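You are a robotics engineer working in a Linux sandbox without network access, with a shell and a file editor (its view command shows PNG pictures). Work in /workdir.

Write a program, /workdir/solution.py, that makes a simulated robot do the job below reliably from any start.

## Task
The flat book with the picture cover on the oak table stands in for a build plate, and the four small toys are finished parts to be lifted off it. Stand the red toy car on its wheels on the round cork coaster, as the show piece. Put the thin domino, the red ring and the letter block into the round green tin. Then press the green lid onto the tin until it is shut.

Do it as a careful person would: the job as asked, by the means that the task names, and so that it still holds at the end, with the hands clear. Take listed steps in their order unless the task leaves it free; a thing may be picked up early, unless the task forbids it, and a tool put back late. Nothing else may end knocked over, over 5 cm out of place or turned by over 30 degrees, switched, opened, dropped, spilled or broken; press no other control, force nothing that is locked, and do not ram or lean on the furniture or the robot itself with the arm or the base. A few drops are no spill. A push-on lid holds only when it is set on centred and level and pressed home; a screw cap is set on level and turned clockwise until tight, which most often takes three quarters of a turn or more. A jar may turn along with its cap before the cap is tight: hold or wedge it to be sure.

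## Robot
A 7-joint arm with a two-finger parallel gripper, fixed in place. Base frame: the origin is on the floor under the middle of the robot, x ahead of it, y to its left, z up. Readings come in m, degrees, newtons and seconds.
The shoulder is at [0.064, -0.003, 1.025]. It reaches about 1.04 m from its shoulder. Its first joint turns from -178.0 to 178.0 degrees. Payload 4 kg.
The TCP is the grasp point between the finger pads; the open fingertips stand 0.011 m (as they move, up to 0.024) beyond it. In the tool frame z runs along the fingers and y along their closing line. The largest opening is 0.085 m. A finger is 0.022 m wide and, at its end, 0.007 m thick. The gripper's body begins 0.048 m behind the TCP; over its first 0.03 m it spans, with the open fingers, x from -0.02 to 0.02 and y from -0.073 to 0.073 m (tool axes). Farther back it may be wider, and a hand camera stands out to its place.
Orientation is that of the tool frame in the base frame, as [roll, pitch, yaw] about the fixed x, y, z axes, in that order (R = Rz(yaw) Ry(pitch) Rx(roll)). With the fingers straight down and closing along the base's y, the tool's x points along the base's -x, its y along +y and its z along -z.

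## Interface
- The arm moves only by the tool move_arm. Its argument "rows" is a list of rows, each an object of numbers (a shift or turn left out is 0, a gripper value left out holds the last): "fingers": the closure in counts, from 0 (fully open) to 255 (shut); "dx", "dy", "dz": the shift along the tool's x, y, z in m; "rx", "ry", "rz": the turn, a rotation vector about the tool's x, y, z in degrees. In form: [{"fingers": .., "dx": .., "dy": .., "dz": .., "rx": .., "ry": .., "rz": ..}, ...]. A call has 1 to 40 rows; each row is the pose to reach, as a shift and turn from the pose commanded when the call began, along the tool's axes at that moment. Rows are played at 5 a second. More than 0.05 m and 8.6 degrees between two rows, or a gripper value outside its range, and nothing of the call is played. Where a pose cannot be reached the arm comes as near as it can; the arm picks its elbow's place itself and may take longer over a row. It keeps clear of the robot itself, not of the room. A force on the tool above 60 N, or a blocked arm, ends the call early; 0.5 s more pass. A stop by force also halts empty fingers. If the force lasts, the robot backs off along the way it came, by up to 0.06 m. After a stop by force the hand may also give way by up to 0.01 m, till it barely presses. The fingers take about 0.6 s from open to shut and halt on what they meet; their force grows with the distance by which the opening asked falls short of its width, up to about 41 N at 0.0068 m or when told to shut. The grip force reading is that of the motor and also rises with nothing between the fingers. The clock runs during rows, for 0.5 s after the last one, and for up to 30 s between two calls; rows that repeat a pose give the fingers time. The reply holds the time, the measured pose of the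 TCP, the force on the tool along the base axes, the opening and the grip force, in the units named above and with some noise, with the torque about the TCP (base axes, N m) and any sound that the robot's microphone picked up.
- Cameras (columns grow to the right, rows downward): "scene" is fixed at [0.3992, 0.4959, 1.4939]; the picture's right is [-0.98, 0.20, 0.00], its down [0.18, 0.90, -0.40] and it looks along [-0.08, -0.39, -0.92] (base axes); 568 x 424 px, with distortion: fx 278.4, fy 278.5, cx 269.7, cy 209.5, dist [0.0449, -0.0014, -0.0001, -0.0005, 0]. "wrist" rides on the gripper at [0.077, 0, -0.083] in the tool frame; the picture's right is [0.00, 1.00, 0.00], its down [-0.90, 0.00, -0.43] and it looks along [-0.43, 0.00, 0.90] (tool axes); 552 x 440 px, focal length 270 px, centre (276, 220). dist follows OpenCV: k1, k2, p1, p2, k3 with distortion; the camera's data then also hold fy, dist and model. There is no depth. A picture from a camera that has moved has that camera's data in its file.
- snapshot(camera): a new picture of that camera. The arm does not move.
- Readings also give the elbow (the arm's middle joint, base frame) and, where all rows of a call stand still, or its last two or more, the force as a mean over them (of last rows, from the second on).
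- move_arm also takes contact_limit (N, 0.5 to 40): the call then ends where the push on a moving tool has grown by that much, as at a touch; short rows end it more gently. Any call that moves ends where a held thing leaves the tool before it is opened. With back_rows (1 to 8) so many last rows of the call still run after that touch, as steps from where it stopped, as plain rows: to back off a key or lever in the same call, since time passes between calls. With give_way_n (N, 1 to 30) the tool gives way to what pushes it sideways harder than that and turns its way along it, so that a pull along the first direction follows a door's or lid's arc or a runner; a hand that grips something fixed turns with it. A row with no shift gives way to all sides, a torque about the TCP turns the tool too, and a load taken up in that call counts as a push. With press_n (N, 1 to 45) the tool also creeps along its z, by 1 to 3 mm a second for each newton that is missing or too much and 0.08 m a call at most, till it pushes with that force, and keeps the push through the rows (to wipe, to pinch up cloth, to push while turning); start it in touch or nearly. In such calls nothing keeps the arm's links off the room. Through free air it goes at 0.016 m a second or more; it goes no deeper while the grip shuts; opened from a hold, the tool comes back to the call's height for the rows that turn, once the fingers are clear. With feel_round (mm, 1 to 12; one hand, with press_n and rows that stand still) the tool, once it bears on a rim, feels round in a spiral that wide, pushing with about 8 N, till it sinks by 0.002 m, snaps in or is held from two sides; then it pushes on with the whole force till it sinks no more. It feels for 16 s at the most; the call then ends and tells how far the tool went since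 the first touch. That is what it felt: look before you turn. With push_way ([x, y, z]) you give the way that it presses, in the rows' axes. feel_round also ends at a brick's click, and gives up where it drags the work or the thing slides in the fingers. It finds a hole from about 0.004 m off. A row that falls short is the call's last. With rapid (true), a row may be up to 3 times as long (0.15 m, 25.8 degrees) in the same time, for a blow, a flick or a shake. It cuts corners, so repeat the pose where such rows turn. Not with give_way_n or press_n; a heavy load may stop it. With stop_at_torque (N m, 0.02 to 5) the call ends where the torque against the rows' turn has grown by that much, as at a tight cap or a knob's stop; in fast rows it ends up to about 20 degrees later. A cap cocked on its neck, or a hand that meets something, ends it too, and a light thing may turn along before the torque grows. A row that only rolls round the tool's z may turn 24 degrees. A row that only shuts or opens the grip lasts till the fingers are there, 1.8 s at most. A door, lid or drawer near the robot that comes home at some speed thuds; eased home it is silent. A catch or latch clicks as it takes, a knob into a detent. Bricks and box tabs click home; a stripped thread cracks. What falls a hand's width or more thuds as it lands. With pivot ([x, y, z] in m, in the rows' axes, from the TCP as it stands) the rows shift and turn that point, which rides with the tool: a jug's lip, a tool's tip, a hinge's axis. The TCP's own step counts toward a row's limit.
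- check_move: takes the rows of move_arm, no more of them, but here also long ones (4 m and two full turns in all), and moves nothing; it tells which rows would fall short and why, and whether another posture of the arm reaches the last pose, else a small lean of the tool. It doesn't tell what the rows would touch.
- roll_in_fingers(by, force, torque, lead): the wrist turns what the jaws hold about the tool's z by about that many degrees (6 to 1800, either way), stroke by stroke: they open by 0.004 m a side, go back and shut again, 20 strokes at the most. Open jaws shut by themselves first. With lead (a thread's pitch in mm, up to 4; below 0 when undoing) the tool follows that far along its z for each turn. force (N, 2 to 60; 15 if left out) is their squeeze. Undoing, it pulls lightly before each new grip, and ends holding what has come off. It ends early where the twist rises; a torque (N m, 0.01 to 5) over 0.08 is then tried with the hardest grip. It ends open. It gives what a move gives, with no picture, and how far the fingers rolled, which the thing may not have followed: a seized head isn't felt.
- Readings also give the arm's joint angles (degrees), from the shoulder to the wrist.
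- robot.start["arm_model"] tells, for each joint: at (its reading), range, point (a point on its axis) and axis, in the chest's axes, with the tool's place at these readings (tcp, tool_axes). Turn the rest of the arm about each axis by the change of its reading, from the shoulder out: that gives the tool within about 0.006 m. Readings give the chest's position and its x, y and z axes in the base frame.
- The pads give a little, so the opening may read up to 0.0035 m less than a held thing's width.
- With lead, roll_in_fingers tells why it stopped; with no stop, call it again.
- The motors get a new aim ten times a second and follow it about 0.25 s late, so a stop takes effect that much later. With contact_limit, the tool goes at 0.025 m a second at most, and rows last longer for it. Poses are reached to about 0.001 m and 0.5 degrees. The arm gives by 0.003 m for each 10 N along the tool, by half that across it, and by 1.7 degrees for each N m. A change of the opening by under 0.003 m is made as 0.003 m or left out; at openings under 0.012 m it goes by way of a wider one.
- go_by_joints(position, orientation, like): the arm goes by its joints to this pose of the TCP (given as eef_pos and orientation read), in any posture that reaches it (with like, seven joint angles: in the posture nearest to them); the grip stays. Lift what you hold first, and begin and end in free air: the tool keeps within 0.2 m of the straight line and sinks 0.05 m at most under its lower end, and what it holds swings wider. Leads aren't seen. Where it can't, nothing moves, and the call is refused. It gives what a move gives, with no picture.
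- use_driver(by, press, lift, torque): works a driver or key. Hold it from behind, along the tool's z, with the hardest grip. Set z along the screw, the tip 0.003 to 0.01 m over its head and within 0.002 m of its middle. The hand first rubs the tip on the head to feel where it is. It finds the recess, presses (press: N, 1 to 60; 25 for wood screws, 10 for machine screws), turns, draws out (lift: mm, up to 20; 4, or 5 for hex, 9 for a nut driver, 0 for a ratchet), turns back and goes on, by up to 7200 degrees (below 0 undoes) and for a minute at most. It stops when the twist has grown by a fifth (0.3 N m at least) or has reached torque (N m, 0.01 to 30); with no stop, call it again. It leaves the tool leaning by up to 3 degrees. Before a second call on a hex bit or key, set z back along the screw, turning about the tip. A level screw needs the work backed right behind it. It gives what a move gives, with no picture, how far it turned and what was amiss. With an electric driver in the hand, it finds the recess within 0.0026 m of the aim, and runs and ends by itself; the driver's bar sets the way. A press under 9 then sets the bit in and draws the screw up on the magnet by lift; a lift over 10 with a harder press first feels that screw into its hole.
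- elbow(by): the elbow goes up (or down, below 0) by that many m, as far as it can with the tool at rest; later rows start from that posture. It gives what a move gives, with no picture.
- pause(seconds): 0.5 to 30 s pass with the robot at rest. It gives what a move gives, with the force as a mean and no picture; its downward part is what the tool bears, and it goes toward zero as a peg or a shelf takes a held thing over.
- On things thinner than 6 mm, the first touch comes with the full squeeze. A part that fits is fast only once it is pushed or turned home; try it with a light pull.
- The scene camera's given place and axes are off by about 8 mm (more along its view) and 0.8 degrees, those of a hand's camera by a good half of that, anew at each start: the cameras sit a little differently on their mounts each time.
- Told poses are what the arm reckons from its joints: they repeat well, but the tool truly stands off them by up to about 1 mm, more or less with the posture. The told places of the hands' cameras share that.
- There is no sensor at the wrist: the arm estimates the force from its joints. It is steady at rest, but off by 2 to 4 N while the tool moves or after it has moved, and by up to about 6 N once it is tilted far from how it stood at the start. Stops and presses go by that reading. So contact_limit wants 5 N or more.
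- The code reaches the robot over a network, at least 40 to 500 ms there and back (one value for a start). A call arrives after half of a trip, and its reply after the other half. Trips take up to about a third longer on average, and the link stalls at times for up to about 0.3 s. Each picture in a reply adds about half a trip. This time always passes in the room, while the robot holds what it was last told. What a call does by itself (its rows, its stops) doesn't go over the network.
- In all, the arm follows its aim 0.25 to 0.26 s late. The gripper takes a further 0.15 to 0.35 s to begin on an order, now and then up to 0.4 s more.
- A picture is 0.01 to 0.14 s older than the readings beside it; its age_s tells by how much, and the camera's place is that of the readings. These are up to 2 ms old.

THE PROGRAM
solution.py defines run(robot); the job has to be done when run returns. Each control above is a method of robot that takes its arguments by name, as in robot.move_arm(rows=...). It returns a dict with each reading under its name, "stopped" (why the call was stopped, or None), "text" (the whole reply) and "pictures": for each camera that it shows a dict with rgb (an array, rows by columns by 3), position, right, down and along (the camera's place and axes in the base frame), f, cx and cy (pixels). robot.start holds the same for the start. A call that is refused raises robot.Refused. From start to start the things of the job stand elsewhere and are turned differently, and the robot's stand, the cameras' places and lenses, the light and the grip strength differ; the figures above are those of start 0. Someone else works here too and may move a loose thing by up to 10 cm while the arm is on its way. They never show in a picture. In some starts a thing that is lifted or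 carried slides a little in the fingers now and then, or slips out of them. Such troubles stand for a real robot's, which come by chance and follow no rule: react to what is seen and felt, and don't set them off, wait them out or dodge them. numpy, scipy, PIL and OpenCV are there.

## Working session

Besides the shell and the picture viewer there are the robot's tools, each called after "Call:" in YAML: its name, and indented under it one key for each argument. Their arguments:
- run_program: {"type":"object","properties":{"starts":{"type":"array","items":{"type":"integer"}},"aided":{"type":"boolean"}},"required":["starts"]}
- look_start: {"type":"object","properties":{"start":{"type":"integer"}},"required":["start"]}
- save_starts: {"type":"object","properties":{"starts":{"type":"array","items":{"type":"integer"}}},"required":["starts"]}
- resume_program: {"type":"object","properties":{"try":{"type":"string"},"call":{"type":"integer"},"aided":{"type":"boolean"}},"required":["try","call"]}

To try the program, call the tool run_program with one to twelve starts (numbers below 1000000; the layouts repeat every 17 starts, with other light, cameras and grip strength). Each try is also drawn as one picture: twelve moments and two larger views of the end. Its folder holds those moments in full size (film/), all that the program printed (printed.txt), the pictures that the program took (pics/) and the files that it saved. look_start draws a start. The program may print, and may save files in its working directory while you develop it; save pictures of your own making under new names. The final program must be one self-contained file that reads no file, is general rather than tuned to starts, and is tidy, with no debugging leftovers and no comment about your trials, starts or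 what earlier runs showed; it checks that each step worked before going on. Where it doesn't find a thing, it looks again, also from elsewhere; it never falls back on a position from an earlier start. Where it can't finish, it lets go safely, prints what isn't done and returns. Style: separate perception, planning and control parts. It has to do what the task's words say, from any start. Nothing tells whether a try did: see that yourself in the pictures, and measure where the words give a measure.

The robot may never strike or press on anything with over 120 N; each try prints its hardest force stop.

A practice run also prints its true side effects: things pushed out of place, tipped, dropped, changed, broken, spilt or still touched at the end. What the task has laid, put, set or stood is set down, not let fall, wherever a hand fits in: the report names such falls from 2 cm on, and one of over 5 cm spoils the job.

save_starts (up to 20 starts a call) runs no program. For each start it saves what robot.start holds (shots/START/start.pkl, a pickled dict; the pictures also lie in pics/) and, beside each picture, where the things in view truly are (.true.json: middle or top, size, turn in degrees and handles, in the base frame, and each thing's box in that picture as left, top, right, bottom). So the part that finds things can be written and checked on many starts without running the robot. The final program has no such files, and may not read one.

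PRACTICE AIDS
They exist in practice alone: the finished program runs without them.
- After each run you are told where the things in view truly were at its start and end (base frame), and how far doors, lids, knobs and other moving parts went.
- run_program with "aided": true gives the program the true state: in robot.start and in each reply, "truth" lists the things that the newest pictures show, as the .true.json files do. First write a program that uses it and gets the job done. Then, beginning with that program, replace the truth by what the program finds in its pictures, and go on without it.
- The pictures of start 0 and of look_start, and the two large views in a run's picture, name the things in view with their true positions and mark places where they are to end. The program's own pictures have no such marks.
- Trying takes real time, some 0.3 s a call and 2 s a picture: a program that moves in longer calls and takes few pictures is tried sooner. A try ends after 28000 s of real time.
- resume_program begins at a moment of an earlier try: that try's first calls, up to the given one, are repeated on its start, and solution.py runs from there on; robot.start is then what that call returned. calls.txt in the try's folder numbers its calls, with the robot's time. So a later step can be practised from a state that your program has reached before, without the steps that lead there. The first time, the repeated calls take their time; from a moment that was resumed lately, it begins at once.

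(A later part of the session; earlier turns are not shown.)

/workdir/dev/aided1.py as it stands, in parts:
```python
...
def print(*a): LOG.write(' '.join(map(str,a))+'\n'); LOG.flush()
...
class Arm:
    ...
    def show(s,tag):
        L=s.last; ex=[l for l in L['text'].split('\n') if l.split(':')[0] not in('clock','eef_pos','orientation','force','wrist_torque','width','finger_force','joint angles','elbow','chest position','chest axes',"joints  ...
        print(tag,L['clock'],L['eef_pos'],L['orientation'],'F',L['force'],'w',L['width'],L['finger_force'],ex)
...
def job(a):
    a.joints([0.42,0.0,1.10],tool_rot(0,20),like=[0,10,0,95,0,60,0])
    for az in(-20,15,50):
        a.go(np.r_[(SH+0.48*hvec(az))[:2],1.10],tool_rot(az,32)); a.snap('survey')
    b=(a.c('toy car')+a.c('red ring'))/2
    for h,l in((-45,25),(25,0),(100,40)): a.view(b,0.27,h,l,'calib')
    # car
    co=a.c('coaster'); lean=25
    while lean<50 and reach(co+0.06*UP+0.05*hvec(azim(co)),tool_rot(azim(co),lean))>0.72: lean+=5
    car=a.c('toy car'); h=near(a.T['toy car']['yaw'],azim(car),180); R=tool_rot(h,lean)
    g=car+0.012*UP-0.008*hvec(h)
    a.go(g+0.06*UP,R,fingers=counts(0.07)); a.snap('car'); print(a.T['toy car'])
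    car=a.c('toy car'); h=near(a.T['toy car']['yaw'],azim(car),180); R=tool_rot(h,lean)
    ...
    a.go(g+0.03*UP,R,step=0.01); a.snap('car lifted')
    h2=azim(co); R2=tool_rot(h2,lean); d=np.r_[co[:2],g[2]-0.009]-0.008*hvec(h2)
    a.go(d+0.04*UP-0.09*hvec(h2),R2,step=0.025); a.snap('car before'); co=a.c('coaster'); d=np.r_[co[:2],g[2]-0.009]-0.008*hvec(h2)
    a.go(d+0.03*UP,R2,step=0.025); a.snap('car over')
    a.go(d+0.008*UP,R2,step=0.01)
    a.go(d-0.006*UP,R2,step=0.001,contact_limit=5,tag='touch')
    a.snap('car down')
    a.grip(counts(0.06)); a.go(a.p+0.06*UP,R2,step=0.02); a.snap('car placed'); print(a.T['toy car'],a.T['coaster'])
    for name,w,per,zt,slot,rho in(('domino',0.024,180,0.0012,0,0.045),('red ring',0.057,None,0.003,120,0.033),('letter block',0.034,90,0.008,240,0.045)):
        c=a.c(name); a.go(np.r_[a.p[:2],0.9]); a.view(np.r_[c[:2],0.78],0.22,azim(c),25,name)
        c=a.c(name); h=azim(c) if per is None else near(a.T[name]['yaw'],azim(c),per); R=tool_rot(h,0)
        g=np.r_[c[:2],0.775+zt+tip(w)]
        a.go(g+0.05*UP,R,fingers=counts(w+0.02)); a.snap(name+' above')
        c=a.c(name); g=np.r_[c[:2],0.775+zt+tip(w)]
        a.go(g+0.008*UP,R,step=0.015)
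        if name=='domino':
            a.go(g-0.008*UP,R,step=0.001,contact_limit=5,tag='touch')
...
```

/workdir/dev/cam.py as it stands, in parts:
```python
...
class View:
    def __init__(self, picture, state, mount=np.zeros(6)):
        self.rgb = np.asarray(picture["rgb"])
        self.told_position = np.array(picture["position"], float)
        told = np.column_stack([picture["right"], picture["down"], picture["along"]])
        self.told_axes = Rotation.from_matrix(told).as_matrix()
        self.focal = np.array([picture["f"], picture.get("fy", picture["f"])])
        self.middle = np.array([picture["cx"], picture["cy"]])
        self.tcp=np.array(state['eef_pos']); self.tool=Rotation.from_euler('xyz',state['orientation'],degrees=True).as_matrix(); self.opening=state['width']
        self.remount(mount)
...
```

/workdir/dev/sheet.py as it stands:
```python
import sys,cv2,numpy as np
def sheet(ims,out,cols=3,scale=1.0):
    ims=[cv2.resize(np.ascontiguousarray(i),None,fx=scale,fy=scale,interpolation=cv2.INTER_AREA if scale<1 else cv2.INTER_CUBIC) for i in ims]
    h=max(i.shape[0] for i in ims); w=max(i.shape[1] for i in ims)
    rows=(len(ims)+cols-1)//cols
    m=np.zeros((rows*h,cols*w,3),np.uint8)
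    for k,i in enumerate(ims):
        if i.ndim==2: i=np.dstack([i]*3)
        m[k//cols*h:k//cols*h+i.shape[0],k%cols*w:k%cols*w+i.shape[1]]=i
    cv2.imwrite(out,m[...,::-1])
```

View /workdir/dev/v.png

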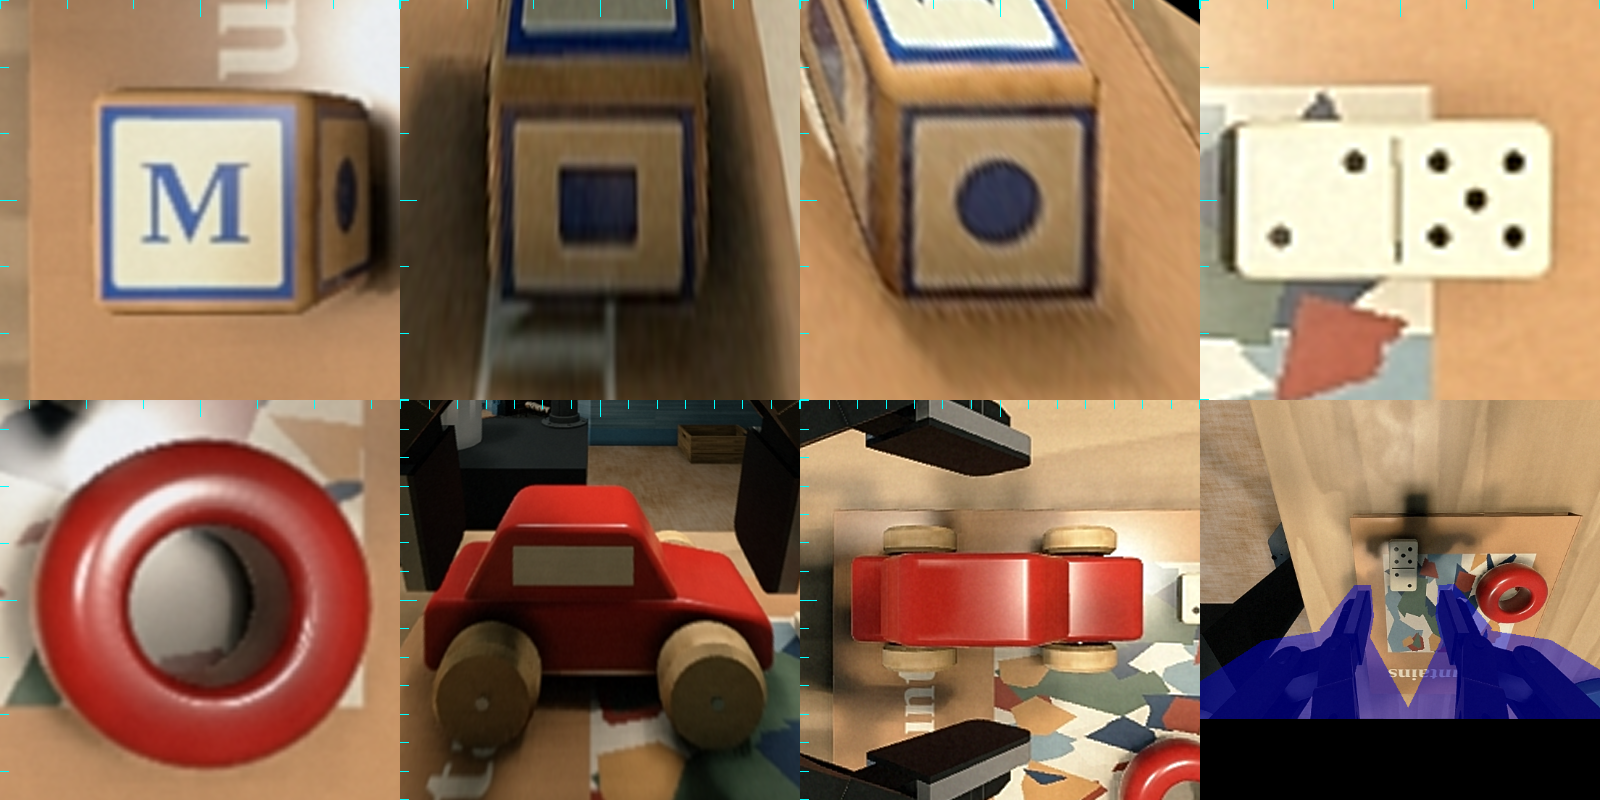

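```bash
cd /workdir; mkdir -p src; cat > src/a_head.py <<'E'
"""Stand the toy car on the coaster, put the other toys into the tin and press the lid on.

The file has four parts: perception (pictures to poses), planning (poses to hand poses and
paths), control (the arm's calls) and the job, which ties them together and checks each step.
Lengths are in metres, angles in degrees, and poses in the robot's base frame.
"""

import itertools
from dataclasses import dataclass
from functools import cached_property

import cv2
import numpy as np
from scipy import fft, ndimage
from scipy.optimize import least_squares
from scipy.spatial.transform import Rotation

# ======================================================================================
# Geometry
# ======================================================================================

UP = np.array([0.0, 0.0, 1.0])
TABLE_TOP = 0.76
FULL_OPENING = 0.085


def bearing(vector):
    """The direction of a vector seen from above."""
    return float(np.degrees(np.arctan2(vector[1], vector[0])))


def level_vector(heading):
    return np.array([np.cos(np.radians(heading)), np.sin(np.radians(heading)), 0.0])


def level_distance(a, b):
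    return float(np.hypot(a[0] - b[0], a[1] - b[1]))


def wrapped(angle):
    return (angle + 180.0) % 360.0 - 180.0


def at_height(point, z):
    return np.array([point[0], point[1], z])


def turn(axis, angle):
    return Rotation.from_euler(axis, angle, degrees=True).as_matrix()


def circle(radius, z=0.0, centre=(0.0, 0.0), count=72):
    angles = np.linspace(0.0, 2 * np.pi, count, endpoint=False)
    return np.column_stack([centre[0] + radius * np.cos(angles),
                            centre[1] + radius * np.sin(angles), np.full(count, z)])


def rectangle(length, width, z=0.0):
    return np.array([(a * length / 2, b * width / 2, z)
                     for a, b in ((1, 1), (-1, 1), (-1, -1), (1, -1))])


def fingertip_reach(opening):
    """How far the fingertips stand beyond the TCP: they swing forward as they shut."""
    swing = 0.0376 - (FULL_OPENING - opening) / 2
    return 0.011 + 0.92 * (np.sqrt(0.0571 ** 2 - swing ** 2) - 0.043)


@dataclass(frozen=True, eq=False)
class Pose:
    position: np.ndarray
    axes: np.ndarray

    @classmethod
    def level(cls, position, yaw=0.0):
        return cls(np.array(position, float), turn("z", yaw))

    @property
    def yaw(self):
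        return bearing(self.axes[:, 0])

    @property
    def tilt(self):
        return float(np.degrees(np.arccos(min(1.0, abs(self.axes[2, 2])))))

    def apply(self, points):
        return np.asarray(points) @ self.axes.T + self.position

    def inverse(self):
        return Pose(-self.axes.T @ self.position, self.axes.T)

    def shifted(self, shift):
        return Pose(self.position + shift, self.axes)

    def nudged(self, change):
        """Shifted by change[:3] and turned about its origin by change[3:] (radians)."""
        return Pose(self.position + change[:3],
                    Rotation.from_rotvec(change[3:]).as_matrix() @ self.axes)

    def __matmul__(self, other):
        return Pose(self.apply(other.position), self.axes @ other.axes)


E
cat > src/b_perc.py <<'E'
# ======================================================================================
# Perception
# ======================================================================================

class View:
    """A picture of the wrist camera, with the geometry to go between it and the room."""

    def __init__(self, picture, tool, opening, mount_error):
        self.rgb = np.asarray(picture["rgb"], np.uint8)
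        axes = np.column_stack([picture["right"], picture["down"], picture["along"]])
        self.told = Pose(np.array(picture["position"], float),
                         Rotation.from_matrix(axes).as_matrix())
        self.focal = np.array([picture["f"], picture.get("fy", picture["f"])], float)
        self.middle = np.array([picture["cx"], picture["cy"]], float)
        self.remount(mount_error)
        self.clear = np.ones(self.rgb.shape[:2], np.uint8)
        self._hide_fingers(tool, opening)

    def remount(self, mount_error):
        self.camera = self.told @ Pose.level(np.zeros(3)).nudged(mount_error)

    def project(self, points):
        local = (np.asarray(points) - self.camera.position) @ self.camera.axes
        return local[..., :2] / np.maximum(local[..., 2:], 1e-3) * self.focal + self.middle

    def on_level(self, pixels, z):
        """Where the rays through these pixels meet the level plane at height z."""
        flat = (np.asarray(pixels, float) - self.middle) / self.focal
        rays = np.concatenate([flat, np.ones_like(flat[..., :1])], -1) @ self.camera.axes.T
        reach = (z - self.camera.position[2]) / np.minimum(rays[..., 2:], -0.05)
        return self.camera.position + reach * rays

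    def pixel_size(self, point):
        depth = (point - self.camera.position) @ self.camera.axes[:, 2]
        return max(depth, 0.02) / self.focal[0]

    def hide(self, points):
        """Mark what lies behind the convex body with these corners as not to be seen."""
        corners = np.clip(self.project(points), -5000, 5000).round().astype(np.int32)
        cv2.fillConvexPoly(self.clear, cv2.convexHull(corners), 0)

    def _hide_fingers(self, tool, opening):
        gap, tip = opening / 2, fingertip_reach(opening)
        pad = [(0.0125, gap - 0.001, tip + 0.001), (0.0125, gap + 0.009, tip + 0.001),
               (0.0125, gap - 0.001, tip - 0.04), (0.0125, gap + 0.017, tip - 0.035)]
        links = [(0.016, gap - 0.003, tip - 0.036), (0.016, gap + 0.036, tip - 0.045),
                 (0.02, 0.0, -0.05), (0.02, 0.075, -0.06), (0.02, 0.0, -0.08)]
        for part, side in itertools.product((pad, links), (-1, 1)):
            self.hide(tool.apply([(face * x, side * y, z) for x, y, z in part for face in (-1, 1)]))

    def is_clear(self, pixels):
        return sample(self.clear, pixels, cv2.INTER_NEAREST) > 0

    def read(self, channel, points):
        """A channel's values at these points of the room, NaN where they can't be seen."""
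        pixels = self.project(points)
        return np.where(self.is_clear(pixels), sample(getattr(self, channel), pixels), np.nan)

    @cached_property
    def _logs(self):
        return np.log(cv2.GaussianBlur(self.rgb.astype(np.float32), (0, 0), 0.6) + 14.0)

    @cached_property
    def brightness(self):
        return self._logs.mean(axis=2)

    @cached_property
    def redness(self):
        return self._logs[..., 0] - self._logs[..., 1]

    @cached_property
    def greenness(self):
        return -self.redness

    @cached_property
    def blueness(self):
        return self._logs[..., 2] - self._logs[..., 0]

    @cached_property
    def colour(self):
        return np.dstack([self.brightness, 2.0 * self.redness, self.blueness])


def sample(image, pixels, interpolation=cv2.INTER_LINEAR):
    """An image's values at a list or a grid of pixel places; 0 outside of it."""
    grid = np.asarray(pixels, np.float32)
    if grid.ndim == 2:
        return sample(image, grid[None], interpolation)[0]
    return cv2.remap(image, np.ascontiguousarray(grid), None, interpolation)


def ray_meeting(first, first_pixels, second, second_pixels):
    """The heights at which pairs of rays come closest, and the level gaps that remain there."""
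    low, high = ((first.on_level(first_pixels, z) - second.on_level(second_pixels, z))[:, :2]
                 for z in (0.0, 1.0))
    slope = high - low
    heights = -np.sum(low * slope, axis=1) / (np.sum(slope * slope, axis=1) + 1e-12)
    return heights, low + heights[:, None] * slope


def matched_details(views):
    """For pairs of views, the pixels of details near the table's top that both show."""
    sift = cv2.SIFT_create(nfeatures=1500, contrastThreshold=0.015)
    details = []
    for view in views:
        keys, descriptors = sift.detectAndCompute(
            cv2.cvtColor(view.rgb, cv2.COLOR_RGB2GRAY),
            cv2.erode(view.clear, np.ones((15, 15), np.uint8)))
        if len(keys) >= 10:
            details.append((view, np.array([key.pt for key in keys]) - 0.25, descriptors))
    pairs = []
    for (one, one_at, one_looks), (two, two_at, two_looks) in itertools.combinations(details, 2):
        matches = [best for best, rival in cv2.BFMatcher().knnMatch(one_looks, two_looks, k=2)
                   if best.distance < 0.8 * rival.distance]
        one_at = one_at[[match.queryIdx for match in matches]]
        two_at = two_at[[match.trainIdx for match in matches]]
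        heights, gaps = ray_meeting(one, one_at, two, two_at)
        sound = (np.linalg.norm(gaps, axis=1) < 0.02) & (abs(heights - TABLE_TOP) < 0.07)
        if sound.sum() >= 8:
            pairs.append((one, one_at[sound], two, two_at[sound]))
    return pairs


def estimate_mount_error(views):
    """How the camera truly sits on the hand, as a shift and a turn from its told place.

    It is the place for which the rays to one detail from different views meet best.
    Also returns the number of matched details that it rests on.
    """
    pairs = matched_details(views)

    def misses(mount_error):
        for view in views:
            view.remount(mount_error)
        gaps = [ray_meeting(*pair)[1].ravel() / 0.001 * min(1.0, np.sqrt(40 / len(pair[1])))
                for pair in pairs]
        return np.concatenate(gaps + [mount_error[:3] / 0.004, mount_error[3:] / 0.008])

    mount_error = least_squares(misses, np.zeros(6), loss="cauchy", x_scale=0.001).x
    misses(mount_error)
    return mount_error, sum(len(pair[1]) for pair in pairs)


class Shape:
    """What a thing looks like. Its origin is the middle of its foot, x runs along its length."""

    name = ""
    radius = 0.0            # of the upright cylinder that holds it
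    height = 0.0
    channel = "colour"      # the channel of a view in which its edges show best
    edge_step = 0.06        # the least change of that channel that counts as an edge
    stands_out = False      # whether the channel always falls from the thing outward
    plan = ()               # convex outlines in one level plane, to find it from above
    bodies = ()             # convex bodies whose silhouettes give its exact pose
    bodies_merge = False    # whether they form one silhouette together
    yaws = (0,)             # the turns that look different from above
    cell = 0.001            # the resolution at which to search for it
    least_support = 0.55    # the part of its visible outline that has to show as an edge
    least_seen = 0.5        # the part of its outline that has to be in sight

    def has_its_look(self, view, pose):
        raise NotImplementedError


def typical(values):
    """The median of the values that could be seen."""
    values = values[np.isfinite(values)]
    return float(np.median(values)) if len(values) >= 3 else np.nan


class Car(Shape):
    name = "toy car"
    radius, height = 0.066, 0.062
    width = 0.036
    channel, edge_step, stands_out = "redness", 0.2, True
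    plan = (rectangle(0.122, width, 0.04),)
    bodies = tuple(
        np.array([(x, side * 0.0175, z) for x, z in profile for side in (-1, 1)])
        for profile in (
            [(-0.0615, 0.012), (-0.0615, 0.031), (-0.058, 0.036), (0.028, 0.036),
             (0.058, 0.0305), (0.0615, 0.026), (0.0615, 0.012)],
            [(-0.0465, 0.036), (-0.035, 0.0615), (0.015, 0.0615), (0.028, 0.036)]))
    bodies_merge = True
    with_wheels = np.vstack([rectangle(0.11, 0.066, z) for z in (0.0, 0.034)] + list(bodies))
    yaws = range(0, 180, 6)
    cell = 0.002
    least_support = 0.5

    def has_its_look(self, view, pose):
        spine = [(x, y, 0.04) for x in np.linspace(-0.05, 0.05, 11) for y in (-0.008, 0, 0.008)]
        return typical(view.read("redness", pose.apply(spine))) > 0.7


class Ring(Shape):
    name = "red ring"
    radius, height = 0.029, 0.022
    width = 0.058
    channel, edge_step, stands_out = "redness", 0.2, True
    plan = (circle(0.029, 0.013), circle(0.014, 0.013))
    bodies = (np.vstack([circle(0.021 + 0.008 * np.cos(a), 0.011 + 0.011 * np.sin(a), count=48)
                         for a in np.radians(np.arange(-75, 76, 15))]),)
    cell = 0.0015

    def has_its_look(self, view, pose):
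        wall = view.read("redness", pose.apply(circle(0.022, 0.016, count=24)))
        return typical(wall) > 0.6 and np.mean(wall < 0.3) < 0.25


class Domino(Shape):
    name = "domino"
    radius, height = 0.026, 0.008
    width = 0.024
    pips = np.array([(0.0113, 0.0), (0.0057, 0.0056), (0.0057, -0.0056), (0.0169, 0.0056),
                     (0.0169, -0.0056), (-0.0066, -0.0056), (-0.0178, 0.0056)]) * [1, -1]
    plan = (rectangle(0.047, 0.0232, height), *(circle(0.0019, 0.008, pip, 12) for pip in pips))
    bodies = plan
    yaws = range(0, 360, 6)
    least_support = 0.5

    def has_its_look(self, view, pose):
        depths = [typical(view.read("brightness", pose.apply(circle(0.004, self.height, pip, 8))))
                  - view.read("brightness", pose.apply([(*pip, self.height)]))[0]
                  for pip in self.pips]
        return np.sum(np.array(depths) > 0.07) >= 6


class Block(Shape):
    name = "letter block"
    radius, height = 0.024, 0.034
    width = 0.034
    plan = (rectangle(0.0298, 0.0298, height), rectangle(0.0252, 0.0252, height))
    bodies = plan
    yaws = range(0, 90, 6)

    def has_its_look(self, view, pose):
        """Each of its faces has a dark blue frame round a light field."""
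        framed = 0
        for yaw in (0, 90, 180, 270):
            side = pose @ Pose.level(np.zeros(3), yaw)
            frame, field = (side.apply([(x, y, self.height) for y in np.linspace(-0.008, 0.008, 7)])
                            for x in (0.0138, 0.0102))
            bluer = typical(view.read("blueness", frame) - view.read("blueness", field))
            darker = typical(view.read("brightness", field) - view.read("brightness", frame))
            framed += bluer > 0.03 and darker > 0.05
        return framed >= 3


class Coaster(Shape):
    name = "coaster"
    radius, height = 0.05, 0.006
    plan = (circle(radius, height),)
    bodies = plan
    cell = 0.002
    least_support, least_seen = 0.45, 0.25

    def has_its_look(self, view, pose):
        """Cork has the hue of wood, but is speckled."""
        rings = [pose.apply(circle(r, self.height, count=round(r * 1800)))
                 for r in np.arange(0.02, 0.046, 0.005)]
        speckle = typical(np.concatenate([abs(np.diff(view.read("brightness", r))) for r in rings]))
        return speckle > 0.02 and 0.1 < typical(view.read("redness", np.vstack(rings))) < 0.6


class Tin(Shape):
    name = "tin"
    radius, height = 0.098, 0.085
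    floor = 0.004
    plan = (circle(0.0973, height),)
    bodies = plan
    cell = 0.002
    least_seen = 0.4

    def has_its_look(self, view, pose):
        """Its inside is grey metal."""
        inside = np.vstack([circle(r, self.height) for r in (0.06, 0.075, 0.09)])
        return -0.3 < typical(view.read("redness", pose.apply(inside))) < 0.12


class Lid(Shape):
    name = "lid"
    radius, height = 0.101, 0.034
    top = 0.016
    width = 0.021   # of its knob
    channel, edge_step, stands_out = "greenness", 0.12, True
    plan = (circle(radius, top),)
    bodies = (np.vstack([circle(radius, 0.0, count=144), circle(radius, top - 0.001, count=144)]),)
    cell = 0.002
    least_seen = 0.4

    def has_its_look(self, view, pose):
        face = np.vstack([circle(r, self.top) for r in (0.04, 0.06, 0.08)])
        return typical(view.read("greenness", pose.apply(face))) > 0.25


CAR, RING, DOMINO, BLOCK = Car(), Ring(), Domino(), Block()
COASTER, TIN, LID = Coaster(), Tin(), Lid()

# How far a fit may stray from its guess: shifts along x, y, z and turns (radians) about them.
ON_TABLE = np.array([0.02, 0.02, 0.0002, 1e-4, 1e-4, 0.3])
LYING_LEVEL = np.array([0.02, 0.02, 0.006, 1e-4, 1e-4, 0.3])
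ANY_POSE = np.array([0.02, 0.02, 0.01, 0.05, 0.05, 0.3])


@dataclass(frozen=True, eq=False)
class Sighting:
    pose: Pose
    support: float   # the part of the visible outline that shows as an edge
    seen: float      # the part of the outline that is in sight


def walk_outline(corners, spacing):
    """Points along a convex hull in a plane: corner pairs, the mix between them, and normals."""
    order = cv2.convexHull(corners.astype(np.float32), returnPoints=False).ravel()
    following = np.roll(order, -1)
    sides = corners[following] - corners[order]
    lengths = np.linalg.norm(sides, axis=1) + 1e-9
    ends = np.cumsum(lengths)
    count = int(np.clip(ends[-1] / spacing, 6, 400))
    way = (np.arange(count) + 0.5) * ends[-1] / count
    side = np.searchsorted(ends, way)
    mix = (1.0 - (ends[side] - way) / lengths[side])[:, None]
    normals = sides[side][:, ::-1] * [1, -1] / lengths[side, None]
    return order[side], following[side], mix, normals


def silhouette(shape, pose, view):
    """Points of a shape (in its own frame) that lie on its outline, and their pixel normals."""
    corners = [view.project(pose.apply(body)) for body in shape.bodies]
    points, normals = [], []
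    for index, body in enumerate(shape.bodies):
        start, end, mix, outward = walk_outline(corners[index], 2.5)
        along = body[start] * (1 - mix) + body[end] * mix
        outside = np.ones(len(along), bool)
        if shape.bodies_merge:
            probes = view.project(pose.apply(along)) + outward
            for other in corners[:index] + corners[index + 1:]:
                hull = cv2.convexHull(other.astype(np.float32))
                outside &= [cv2.pointPolygonTest(hull, tuple(p), False) < 0 for p in probes]
        points.append(along[outside])
        normals.append(outward[outside])
    return np.vstack(points), np.vstack(normals)


def edge_offsets(shape, view, pixels, normals, span):
    """How far along each normal the likeliest edge lies, in pixels; NaN where there is none."""
    steps = np.arange(-span - 1.5, span + 1.6, 0.5)
    lines = pixels[:, None] + steps[None, :, None] * normals[:, None]
    across = normals[:, None, ::-1] * [1, -1]
    profile = np.atleast_3d(sum(sample(getattr(view, shape.channel), lines + side * across)
                                for side in (-1, 0, 1)) / 3)
    change = profile[:, :-4] - profile[:, 4:]
    strength = change[..., 0] if shape.stands_out else np.linalg.norm(change, axis=2)
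    clear = view.is_clear(lines)
    before, middle, after = strength[:, :-2], strength[:, 1:-1], strength[:, 2:]
    is_edge = (middle >= before) & (middle > after) & (middle > shape.edge_step)
    is_edge &= clear[:, :-6] & clear[:, 6:]
    places = steps[3:-3]
    merit = np.where(is_edge, middle * np.exp(-0.5 * (places / (0.7 * span)) ** 2), 0.0)
    rows, best = np.arange(len(pixels)), merit.argmax(axis=1)
    bend = (before - 2 * middle + after)[rows, best]
    fine = 0.25 * (before - after)[rows, best] / np.minimum(bend, -1e-6)
    return np.where(is_edge[rows, best], places[best] + fine, np.nan)


def outline_edges(shape, pose, view, span):
    """The outline's points in sight, their normals, their edges' offsets, and the part in sight."""
    points, normals = silhouette(shape, pose, view)
    pixels = view.project(pose.apply(points))
    seen = view.is_clear(pixels - 2 * normals) & view.is_clear(pixels + 2 * normals)
    offsets = edge_offsets(shape, view, pixels, normals, span)
    return points[seen], normals[seen], offsets[seen], seen.mean()


def fit(shape, guess, views, freedom, doubt=0.004):
    """Move a guessed pose until the shape's outline lies on edges in all of these views."""
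    change = np.zeros(6)
    for shrink in (1.0, 1.0, 0.5, 0.25, 0.0):
        pose, ties = guess.nudged(change), []
        for view in views:
            span = max(2.0, round(min(shrink * doubt / view.pixel_size(pose.position), 40.0)))
            points, normals, offsets, _ = outline_edges(shape, pose, view, span)
            found = np.isfinite(offsets)
            points, normals = points[found], normals[found]
            aims = np.sum(view.project(pose.apply(points)) * normals, axis=1) + offsets[found]
            ties.append((view, points, normals, aims, 0.25 * span))
        count = sum(len(tie[1]) for tie in ties)
        if count < 10:
            break

        def misses(trial):
            moved = guess.nudged(trial)
            parts = []
            for view, points, normals, aims, scale in ties:
                miss = np.sum(view.project(moved.apply(points)) * normals, axis=1) - aims
                softened = np.sign(miss) * scale * np.sqrt(np.log1p((miss / scale) ** 2))
                parts.append(softened * np.sqrt(80.0 * len(views) / count))
            return np.concatenate(parts + [trial / freedom])

        change = least_squares(misses, change, x_scale=np.minimum(freedom, 0.01), max_nfev=15).x
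    pose = guess.nudged(change)
    _, _, offsets, seen = outline_edges(shape, pose, views[-1], 2.0)
    tolerance = max(1.1, 0.0007 / views[-1].pixel_size(pose.position))
    return Sighting(pose, float(np.mean(abs(offsets) < tolerance)) if len(offsets) else 0.0, seen)


def is_credible(shape, sighting, view):
    return (sighting.support >= shape.least_support and sighting.seen >= shape.least_seen
            and bool(shape.has_its_look(view, sighting.pose)))


def edge_directions(image, edge_step):
    """Per pixel a complex number with twice the edge's direction, of size 1 at a clear edge."""
    image = cv2.GaussianBlur(image, (0, 0), 0.7)
    slope = np.atleast_3d(cv2.Sobel(image, cv2.CV_32F, 1, 0) + 1j * cv2.Sobel(image, cv2.CV_32F, 0, 1))
    return (slope ** 2).sum(axis=2) / ((abs(slope) ** 2).sum(axis=2) + (2.5 * edge_step) ** 2)


def plan_template(shape, yaw, size):
    """The shape's plan as edge directions round pixel (0, 0), and the weight of each pixel."""
    directions, weights = np.zeros((size, size), np.complex64), np.zeros((size, size), np.float32)
    for outline in shape.plan:
        corners = (outline @ turn("z", yaw).T)[:, :2] / shape.cell
        start, end, mix, normals = walk_outline(corners, 0.7)
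        columns, rows = (corners[start] * (1 - mix) + corners[end] * mix).round().astype(int).T
        np.add.at(directions, (rows, columns), (normals[:, 0] + 1j * normals[:, 1]) ** 2)
        np.add.at(weights, (rows, columns), 1.0)
    return directions / weights.sum(), weights / weights.sum()


def propose(shape, view, foot, within, count=3):
    """Rough poses within a distance of foot, where the plan matches the view seen from above."""
    size = fft.next_fast_len(int(2 * (within + shape.radius) / shape.cell) + 4)
    offsets = np.stack(np.meshgrid(*[(np.arange(size) - size // 2) * shape.cell] * 2), axis=-1)
    plane = np.dstack([offsets + foot[:2], np.full((size, size), foot[2] + shape.plan[0][0, 2])])
    pixels = view.project(plane)
    clear = cv2.erode(view.is_clear(pixels).astype(np.uint8), np.ones((5, 5))).astype(np.float32)
    field = edge_directions(sample(getattr(view, shape.channel), pixels), shape.edge_step)
    field, clear = fft.fft2((field * clear).astype(np.complex64)), fft.rfft2(clear)
    best, best_yaw = np.zeros((size, size)), np.zeros((size, size))
    for yaw in shape.yaws:
        directions, weights = plan_template(shape, yaw, size)
        match = fft.ifft2(field * fft.fft2(directions).conj()).real
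        seen = fft.irfft2(clear * fft.rfft2(weights).conj(), (size, size))
        score = np.where(seen > 0.8 * shape.least_seen, match / np.sqrt(np.maximum(seen, 0.1)), 0.0)
        best_yaw[score > best] = yaw
        best = np.maximum(best, score)
    best[np.linalg.norm(offsets, axis=-1) > within] = 0.0
    is_peak = (best == ndimage.maximum_filter(best, int(0.02 / shape.cell))) & (best > 0.15)
    peaks = sorted(zip(*np.nonzero(is_peak)), key=lambda peak: -best[peak])
    return [Pose.level(at_height(plane[peak], foot[2]), best_yaw[peak]) for peak in peaks[:count]]


def find(shape, view, foot, within, freedom):
    """The best sighting of a shape within a distance of foot, or None."""
    guesses = propose(shape, view, foot, within)
    if shape is CAR:
        guesses += [guess @ Pose.level(np.zeros(3), 180) for guess in guesses]
    doubt = 0.012 if shape is CAR else 2.5 * shape.cell
    sightings = [fit(shape, guess, [view], freedom, doubt) for guess in guesses]
    credible = [sighting for sighting in sightings if is_credible(shape, sighting, view)]
    return max(credible, key=lambda sighting: sighting.support * sighting.seen ** 0.3, default=None)


E
cat > dev/load.py <<'E'
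import pickle,sys,glob,time,types,os
sys.path.insert(0,'dev')
import numpy as np
np.set_printoptions(suppress=True,linewidth=200,precision=4)
src=''.join(open(f).read() for f in sorted(glob.glob('src/[a-e]_*.py')))
open('dev/main.py','w').write(src)
from main import *
from sheet import sheet
NAMES={'toy car':CAR,'red ring':RING,'domino':DOMINO,'letter block':BLOCK,'coaster':COASTER,'games tin':TIN,'lid':LID}
def tool_of(s): return Pose(np.array(s['eef_pos']),Rotation.from_euler('xyz',s['orientation'],degrees=True).as_matrix())
def view_of(l,m): return View(l['pictures']['wrist'],tool_of(l['state']),l['state']['width'],m)
def truth_of(l):
    T={}
    for t in l.get('truth',[]):
        if t['name'] in NAMES and 'size' in t and not(t['name']=='lid' and t['size'][0]<0.19):
            sh=NAMES[t['name']]; top=t['foot_top_z'][1]
            z=t['centre'][2]-{'toy car':0.036,'red ring':0.011}.get(t['name'],sh.height/2)
            T[sh]=(Pose.level([t['centre'][0],t['centre'][1],z],t['yaw']),t['tilt'])
    return T
def draw(v,shape,pose,im=None,col=(0,255,255)):
    im=v.rgb.copy() if im is None else im
    pts,_=silhouette(shape,pose,v)
    for p in v.project(pose.apply(pts)).round().astype(int):
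        if 0<=p[0]<im.shape[1] and 0<=p[1]<im.shape[0]: im[p[1],p[0]]=col
    return im
E
cat > dev/t_find.py <<'E'
from load import *
from multiprocessing import Pool
M=pickle.load(open('dev/mounts.pkl','rb'))
sel=sys.argv[1].split(',')
def work(f):
    L=pickle.load(open(f,'rb')); out=[]
    for i,l in enumerate(L):
        if 'wrist' not in l['pictures']: continue
        v=view_of(l,M[f]); T=truth_of(l)
        for n,sh in NAMES.items():
            if not any(s in n for s in sel) or sh not in T: continue
            p=T[sh][0]
            if sh is COASTER and CAR in T: v=view_of(l,M[f]); v.hide(T[CAR][0].apply(CAR.with_wheels))
            seen=outline_edges(sh,p,v,2)[3]
            if seen<sh.least_seen+0.1 or p.position[2]>0.78: continue
            z={COASTER:0.76,TIN:0.76,LID:0.76}.get(sh,0.768); fr=ON_TABLE if sh in(COASTER,TIN,LID) else LYING_LEVEL
            t=time.time(); s=find(sh,v,at_height(p.position,z)+[0.03,0.02,0],0.12,fr); t=time.time()-t
            if s is None:
                q=fit(sh,p,[v],fr,0.002); out.append((n,f,i,l['tag'],None,q.support,q.seen,sh.has_its_look(v,q.pose),t))
            else: out.append((n,f,i,l['tag'],np.r_[(s.pose.position-p.position)*1000,wrapped(s.pose.yaw-p.yaw)],s.support,s.seen,True,t))
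    return out
if __name__=='__main__':
    R=sum(Pool(2).map(work,sorted(M)),[]); pickle.dump(R,open('dev/res.pkl','wb'))
    for n in NAMES:
        r=[x for x in R if x[0]==n]
        if not r: continue
        print('==',n,len(r),'time',round(np.mean([x[8] for x in r]),2))
        for i in sorted({x[2] for x in r}):
            q=[x for x in r if x[2]==i]; ok=[x for x in q if x[4] is not None]
            e=np.array([x[4] for x in ok]).reshape(-1,4); per={'toy car':360,'domino':360,'letter block':90}.get(n)
            ey=(e[:,3]+per/2)%per-per/2 if per else e[:,3]*0
            miss=' '.join(f"{x[1][14]}:{x[5]:.2f}{'' if x[7] else 'L'}" for x in q if x[4] is None)
            if len(ok): print(f"{i:2d} {q[0][3][:14]:14s} {len(ok)}/{len(q)} xy max {np.hypot(e[:,0],e[:,1]).max():5.1f} z {e[:,2].mean():5.1f}/{abs(e[:,2]).max():4.1f} yaw {abs(ey).max():5.1f} sup {min(x[5] for x in ok):.2f}",miss)
            else: print(f"{i:2d} {q[0][3][:14]:14s} 0/{len(q)}",miss)
E
OMP_NUM_THREADS=1 python3 dev/t_find.py car,domino
```

```text
== toy car 71 time 0.23
 1 survey         3/4 xy max   3.3 z  -8.3/ 8.9 yaw 177.5 sup 0.65 5:0.80L
 2 survey         3/6 xy max  43.7 z  -4.5/ 6.4 yaw 179.5 sup 0.71 1:0.69L 3:0.74L 6:0.77L
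 3 calib          9/9 xy max   0.9 z  -1.3/ 2.2 yaw   1.9 sup 0.54 
 4 calib          8/9 xy max   3.1 z  -2.5/ 6.2 yaw   1.2 sup 0.53 4:0.40
 5 calib          9/9 xy max  13.1 z -13.7/29.7 yaw   2.6 sup 0.55 
 6 car            9/9 xy max  31.3 z  -6.7/12.9 yaw 179.7 sup 0.55 
 7 car at         9/9 xy max  22.1 z  -8.3/10.6 yaw 179.9 sup 0.62 
13 car placed     7/9 xy max  32.6 z  -1.3/11.9 yaw 179.9 sup 0.51 0:0.47 4:0.51
14 domino         4/5 xy max  32.9 z -22.0/37.0 yaw   0.7 sup 0.60 7:0.42
20 red ring       2/2 xy max   3.3 z  -2.4/ 3.4 yaw   1.8 sup 0.52 
== domino 175 time 0.31
 1 survey         5/6 xy max   3.8 z  -3.2/ 5.0 yaw   1.2 sup 0.88 8:1.00L
 2 survey         9/9 xy max   1.5 z  -3.8/ 6.1 yaw   0.7 sup 0.90 
 3 calib          9/9 xy max   3.3 z  -7.3/ 8.9 yaw   0.6 sup 0.89 
 4 calib          9/9 xy max   3.0 z   2.9/ 3.3 yaw   1.1 sup 0.91 
 5 calib          9/9 xy max   1.7 z  -1.3/ 2.7 yaw   0.9 sup 0.94 
 6 car            9/9 xy max   1.2 z  -1.4/ 3.2 yaw   0.6 sup 0.78 
 7 car at         9/9 xy max   1.9 z   0.5/ 1.3 yaw   0.6 sup 0.77 
 8 car grip       9/9 xy max   2.0 z   0.6/ 1.2 yaw   0.6 sup 0.76 
 9 car lifted     9/9 xy max   1.0 z  -0.2/ 1.4 yaw   0.6 sup 0.79 
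10 car before     4/4 xy max   3.4 z   2.3/ 3.1 yaw   0.9 sup 0.72 
14 domino         8/9 xy max   1.3 z  -3.4/ 4.4 yaw   0.7 sup 0.74 0:0.84
15 domino above   9/9 xy max  18.6 z   1.9/ 3.1 yaw   1.0 sup 0.77 
16 domino grip    7/8 xy max  21.2 z   0.7/ 3.9 yaw 179.4 sup 0.82 4:0.81
19 domino placed  8/8 xy max   4.6 z   1.7/ 7.7 yaw   1.2 sup 0.79 
20 red ring       1/1 xy max   1.7 z  -0.6/ 0.6 yaw   0.6 sup 0.82 
21 red ring above 1/1 xy max   5.0 z   2.7/ 2.7 yaw   0.4 sup 0.79 
23 red ring lifte 0/1 3:0.64L
24 red ring over  8/8 xy max   2.1 z   3.1/ 5.4 yaw   0.9 sup 0.68 
25 red ring place 8/8 xy max   1.6 z   2.5/ 4.1 yaw   0.6 sup 0.72 
26 letter block   1/1 xy max   1.4 z  -2.2/ 2.2 yaw   0.0 sup 0.87 
27 letter block a 0/1 4:0.18L
30 letter block o 8/8 xy max   2.3 z   3.4/ 4.8 yaw   1.0 sup 0.74 
31 letter block p 7/8 xy max   2.4 z   3.2/ 4.6 yaw   1.1 sup 0.78 4:0.76L
32 tin            8/8 xy max   1.7 z   4.4/ 6.7 yaw   0.9 sup 0.83 
38 lid over       1/8 xy max   1.0 z  -1.7/ 1.7 yaw   1.1 sup 0.99 0:0.10L 2:0.44L 4:0.30L 5:0.06L 6:0.16L 7:0.02L 8:0.40L
40 lid touch      1/2 xy max   0.7 z   1.0/ 1.0 yaw   0.7 sup 0.82 4:0.14L
41 lid pressed    1/2 xy max   1.0 z   0.9/ 0.9 yaw   0.6 sup 0.82 4:0.18L
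42 lid done       1/2 xy max   0.7 z   0.7/ 0.7 yaw   1.1 sup 0.73 4:0.31L
```

```bash
cd /workdir; cat > dev/t_show.py <<'E'
from load import *
M=pickle.load(open('dev/mounts.pkl','rb')); F=sorted(M)
ims=[]
for a in sys.argv[1:]:
    n,k,i=a.split(':'); n=[x for x in NAMES if n in x][0]; sh=NAMES[n]; f=F[int(k)]; l=pickle.load(open(f,'rb'))[int(i)]
    v=view_of(l,M[f]); T=truth_of(l); p=T[sh][0]
    if sh is COASTER and CAR in T: v.hide(T[CAR][0].apply(CAR.with_wheels))
    z={COASTER:0.76,TIN:0.76,LID:0.76}.get(sh,0.768); fr=ON_TABLE if sh in(COASTER,TIN,LID) else LYING_LEVEL
    s=find(sh,v,at_height(p.position,z)+[0.03,0.02,0],0.12,fr)
    c=v.project(p.apply([0,0,sh.height/2])); h=int(sh.radius*1.5/v.pixel_size(p.position+sh.height*UP))+4; k_=200/h
    im=cv2.warpAffine(v.rgb,np.array([[k_,0,200-k_*c[0]],[0,k_,200-k_*c[1]]]),(400,400),flags=cv2.INTER_CUBIC)
    for pose,col in [(p,(0,255,0))]+([(s.pose,(0,255,255))] if s else []):
        for q in (v.project(pose.apply(silhouette(sh,pose,v)[0]))-c)*k_+200: cv2.circle(im,tuple(q.round().astype(int)),1,col,-1)
    cv2.putText(im,a,(5,20),0,0.6,(255,255,0),2); ims.append(im)
sheet(ims,'dev/v.png',4)
E
python3 dev/t_show.py car:0:6 car:2:6 car:3:5 car:0:13 car:0:14 car:4:4 domino:0:15 domino:0:14
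```

```text
(no output)
```

View /workdir/dev/v.png

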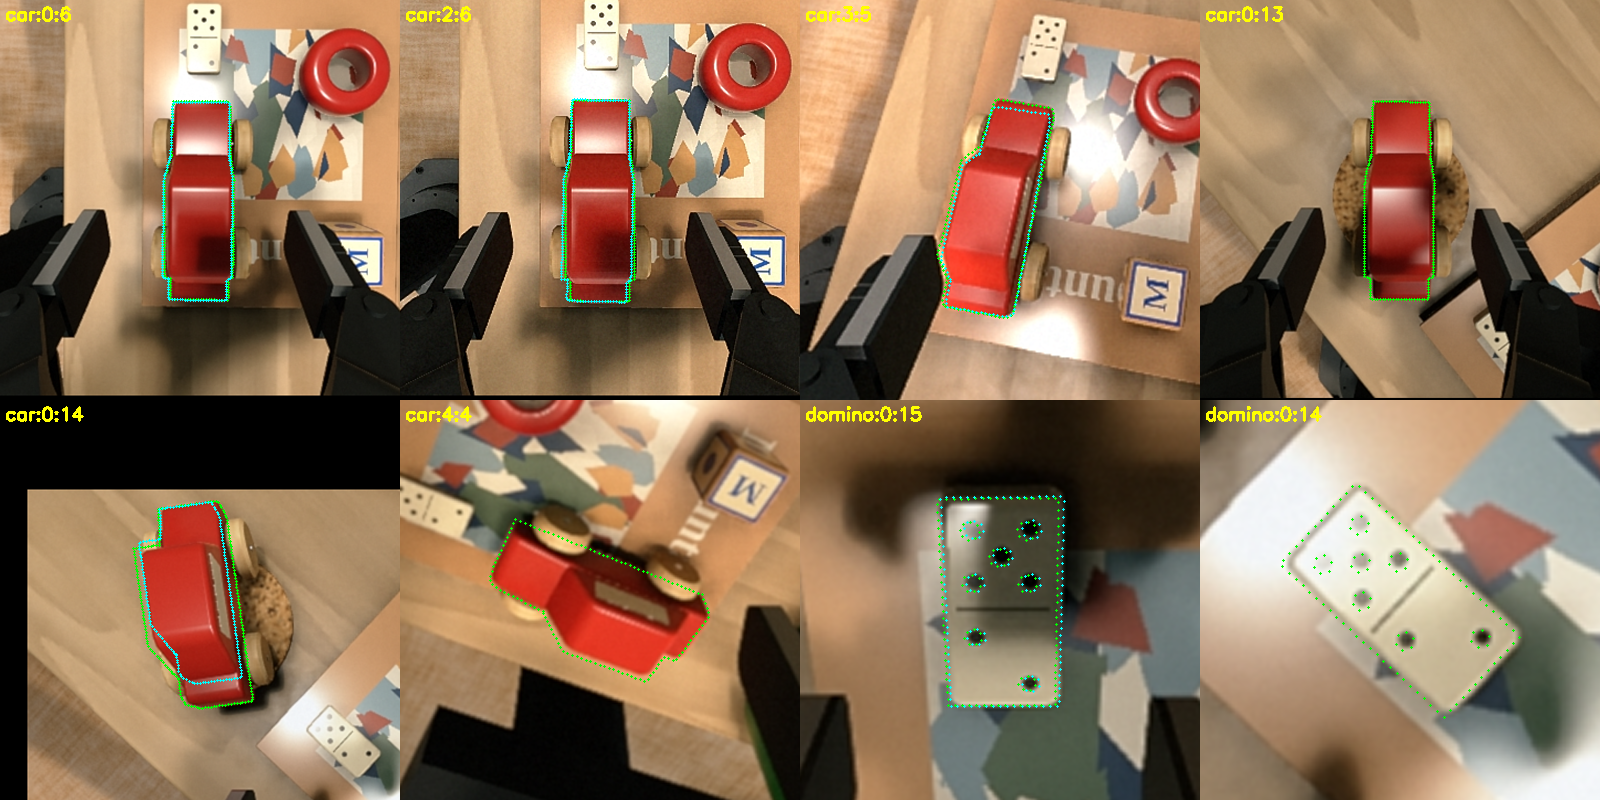

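```bash
cd /workdir; grep -A7 -m1 "TRUE domino" runs/005_start4/log.txt | cut -c1-150; grep -B2 -m1 "TRUE domino" runs/005_start4/log.txt | cut -c1-150; python3 - <<'E'
import pickle
for x in pickle.load(open('dev/res.pkl','rb')):
    if x[0]=='domino' and x[4] is not None and abs(x[4][:2]).max()>5: print(x)
E
python3 dev/t_show.py domino:4:15 domino:4:16 ring:6:21 ring:6:22
```

```text
   TRUE domino [0.43, 0.285, 0.779] -> [0.442, 0.204, 0.779] 84.0 0
go [0.442  0.204  0.8078] 56.4 [0.4414, 0.2045, 0.8071] [-180.0, -0.1, 90.0] F [-1.5, 2.4, -2.1] w 0.0445 0.0 []
touch [0.442  0.204  0.7918] 60.0 [0.4428, 0.2039, 0.7966] [-180.0, -0.1, 90.0] F [-1.5, 1.3, -0.9] w 0.0445 0.5 ["stopped in row 15: the force on the
go [0.442  0.204  0.7998] 61.1 [0.4419, 0.2036, 0.7998] [179.9, -0.1, 90.0] F [-0.5, 0.6, -2.5] w 0.0445 0.0 []
grip 255 62.5 [0.442, 0.2036, 0.8] [179.9, -0.1, 90.0] F [-0.2, 0.4, -2.0] w 0.0239 19.8 ['mean force: [-0.57, 0.42, -2.05]']
   TRUE domino [0.442, 0.204, 0.779] -> [0.442, 0.201, 0.78] 90.0 1
go [0.442  0.204  0.8298] 64.2 [0.4419, 0.2044, 0.8295] [-180.0, -0.1, 90.0] F [0.3, 0.8, -3.1] w 0.0239 19.8 []
   TRUE domino [0.442, 0.201, 0.78] -> [0.442, 0.202, 0.809] 90.0 1
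go [0.4041 0.2646 0.8923] 51.2 [0.4044, 0.2648, 0.8924] [-179.8, -25.1, 38.1] F [0.1, 0.4, -0.7] w 0.0603 0.0 []
go [0.43   0.285  0.8498] 53.9 [0.4305, 0.2849, 0.8496] [-179.9, 0.3, 90.1] F [-0.4, -0.5, -1.6] w 0.0445 0.1 []
   TRUE domino [0.43, 0.285, 0.779] -> [0.442, 0.204, 0.779] 84.0 0
('domino', 'runs/005_start4/log.pkl', 15, 'domino above', array([-1.98344979, 18.48193011,  2.8821029 , -1.00541921]), 0.8317757009345794, np.float64(1.0), True, 0.25536274909973145)
('domino', 'runs/005_start8/log.pkl', 16, 'domino grip', array([ 1.37060522e-01,  2.11652939e+01, -3.91768193e+00,  1.79396268e+02]), 0.9090909090909091, np.float64(0.8324324324324325), True, 0.31613779067993164)
```

View /workdir/dev/v.png

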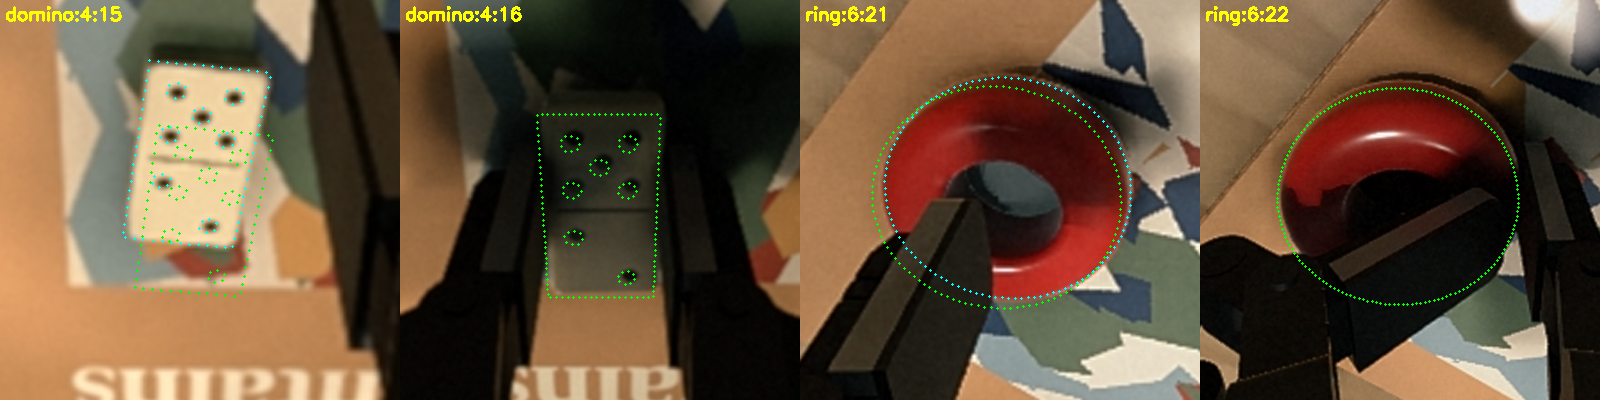

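```bash
cd /workdir; python3 - <<'E'
s=open('src/b_perc.py').read()
s=s.replace('''    @cached_property
    def greenness(self):
        return -self.redness
''','''    @cached_property
    def red_paint(self):
        """From 0 on wood and paper to 1 on red paint, whatever the shading."""
        return np.clip((self.redness - 0.3) / 0.55, 0.0, 1.0)

    @cached_property
    def green_paint(self):
        return np.clip((0.15 - self.redness) / 0.5, 0.0, 1.0)
''')
s=s.replace('channel, edge_step, stands_out = "redness", 0.2, True','channel, edge_step, stands_out = "red_paint", 0.25, True')
s=s.replace('channel, edge_step, stands_out = "greenness", 0.12, True','channel, edge_step, stands_out = "green_paint", 0.2, True')
s=s.replace('''typical(view.read("greenness", pose.apply(face))) > 0.25''','''typical(view.read("redness", pose.apply(face))) < -0.25''')
s=s.replace('''        return typical(view.read("redness", pose.apply(spine))) > 0.7''','''        return np.mean(view.read("red_paint", pose.apply(spine)) > 0.3) > 0.55''')
a=s.index('def fit('); b=s.index('def is_credible')
s=s[:a]+'''def fit(shape, guess, views, freedom, doubt=0.004):
    """Move a guessed pose until the shape's outline lies on edges in all of these views.

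    Blur and glare make an outline look wider or narrower, so each view's swell is fitted too.
    """
    spread = np.concatenate([freedom, np.full(len(views), 0.5)])
    change = np.zeros(len(spread))
    for shrink in (1.0, 1.0, 0.5, 0.25, 0.0):
        pose, ties = guess.nudged(change[:6]), []
        for view in views:
            span = max(2.0, round(min(shrink * doubt / view.pixel_size(pose.position), 40.0)))
            points, normals, offsets, _ = outline_edges(shape, pose, view, span)
            found = np.isfinite(offsets)
            points, normals = points[found], normals[found]
            aims = np.sum(view.project(pose.apply(points)) * normals, axis=1) + offsets[found]
            ties.append((view, points, normals, aims, 0.3 * span))
        count = sum(len(tie[1]) for tie in ties)
        if count < 10:
            break

        def misses(trial):
            moved, parts = guess.nudged(trial[:6]), [trial / spread]
            for (view, points, normals, aims, scale), swell in zip(ties, trial[6:]):
                miss = np.sum(view.project(moved.apply(points)) * normals, axis=1) + swell - aims
                softened = np.sign(miss) * scale * np.sqrt(np.log1p((miss / scale) ** 2))
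                parts.append(softened * np.sqrt(80.0 * len(views) / count))
            return np.concatenate(parts)

        change = least_squares(misses, change, x_scale=spread, max_nfev=15).x
    pose = guess.nudged(change[:6])
    _, _, offsets, seen = outline_edges(shape, pose, views[-1], 3.0)
    tolerance = max(1.1, 0.0007 / views[-1].pixel_size(pose.position))
    on_edge = abs(offsets - np.clip(change[-1], -1.0, 1.0)) < tolerance
    return Sighting(pose, float(on_edge.mean()) if len(on_edge) else 0.0, seen)


'''+s[b:]
open('src/b_perc.py','w').write(s)
E
cat > dev/t_carmodel.py <<'E'
from load import *
import main
M=pickle.load(open('dev/mounts.pkl','rb'))
D=[]
for f in sorted(M):
    L=pickle.load(open(f,'rb'))
    for i in (3,4,5,6,7): D.append((view_of(L[i],M[f]),truth_of(L[i])[CAR][0]))
def build(x):
    w,xr,zb,zr,zt,xf,zf,c0,c1,c2,c3,zc=x
    return tuple(np.array([(a,s*w,z) for a,z in pr for s in(-1,1)]) for pr in ([(xr,zb),(xr,zr),(c0,zt),(c3,zt),(xf,zf),(xf,zb)],[(c0,zt),(c1,zc),(c2,zc),(c3,zt)]))
x=np.array([0.0175,-0.0615,0.012,0.034,0.036,0.0615,0.028,-0.0465,-0.035,0.015,0.028,0.0615])
def res(x):
    CAR.bodies=build(x); out=[]
    for v,p in D:
        o=outline_edges(CAR,p,v,4)[2]; o=np.nan_to_num(o,nan=3); out.append(np.mean(np.log1p((o/0.7)**2)))
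    return np.mean(out)
print(res(x))
for st in(0.001,0.0005,0.0005):
    for k in range(len(x)):
        c=[(res(x+d*st*np.eye(len(x))[k]),d) for d in(-2,-1,0,1,2)]; x[k]+=min(c)[1]*st
    print(res(x),x)
E
OMP_NUM_THREADS=1 python3 dev/t_carmodel.py
```

```text
1.678328676541558
1.0500734954398987 [ 0.0165 -0.0605  0.013   0.034   0.038   0.0615  0.028  -0.0445 -0.033   0.013   0.026   0.0605]
1.0265364383955837 [ 0.0165 -0.0605  0.0135  0.0335  0.039   0.0615  0.0275 -0.0445 -0.033   0.012   0.0255  0.06  ]
1.0049817181362255 [ 0.0165 -0.061   0.013   0.0325  0.04    0.0615  0.028  -0.044  -0.0335  0.012   0.025   0.06  ]
```

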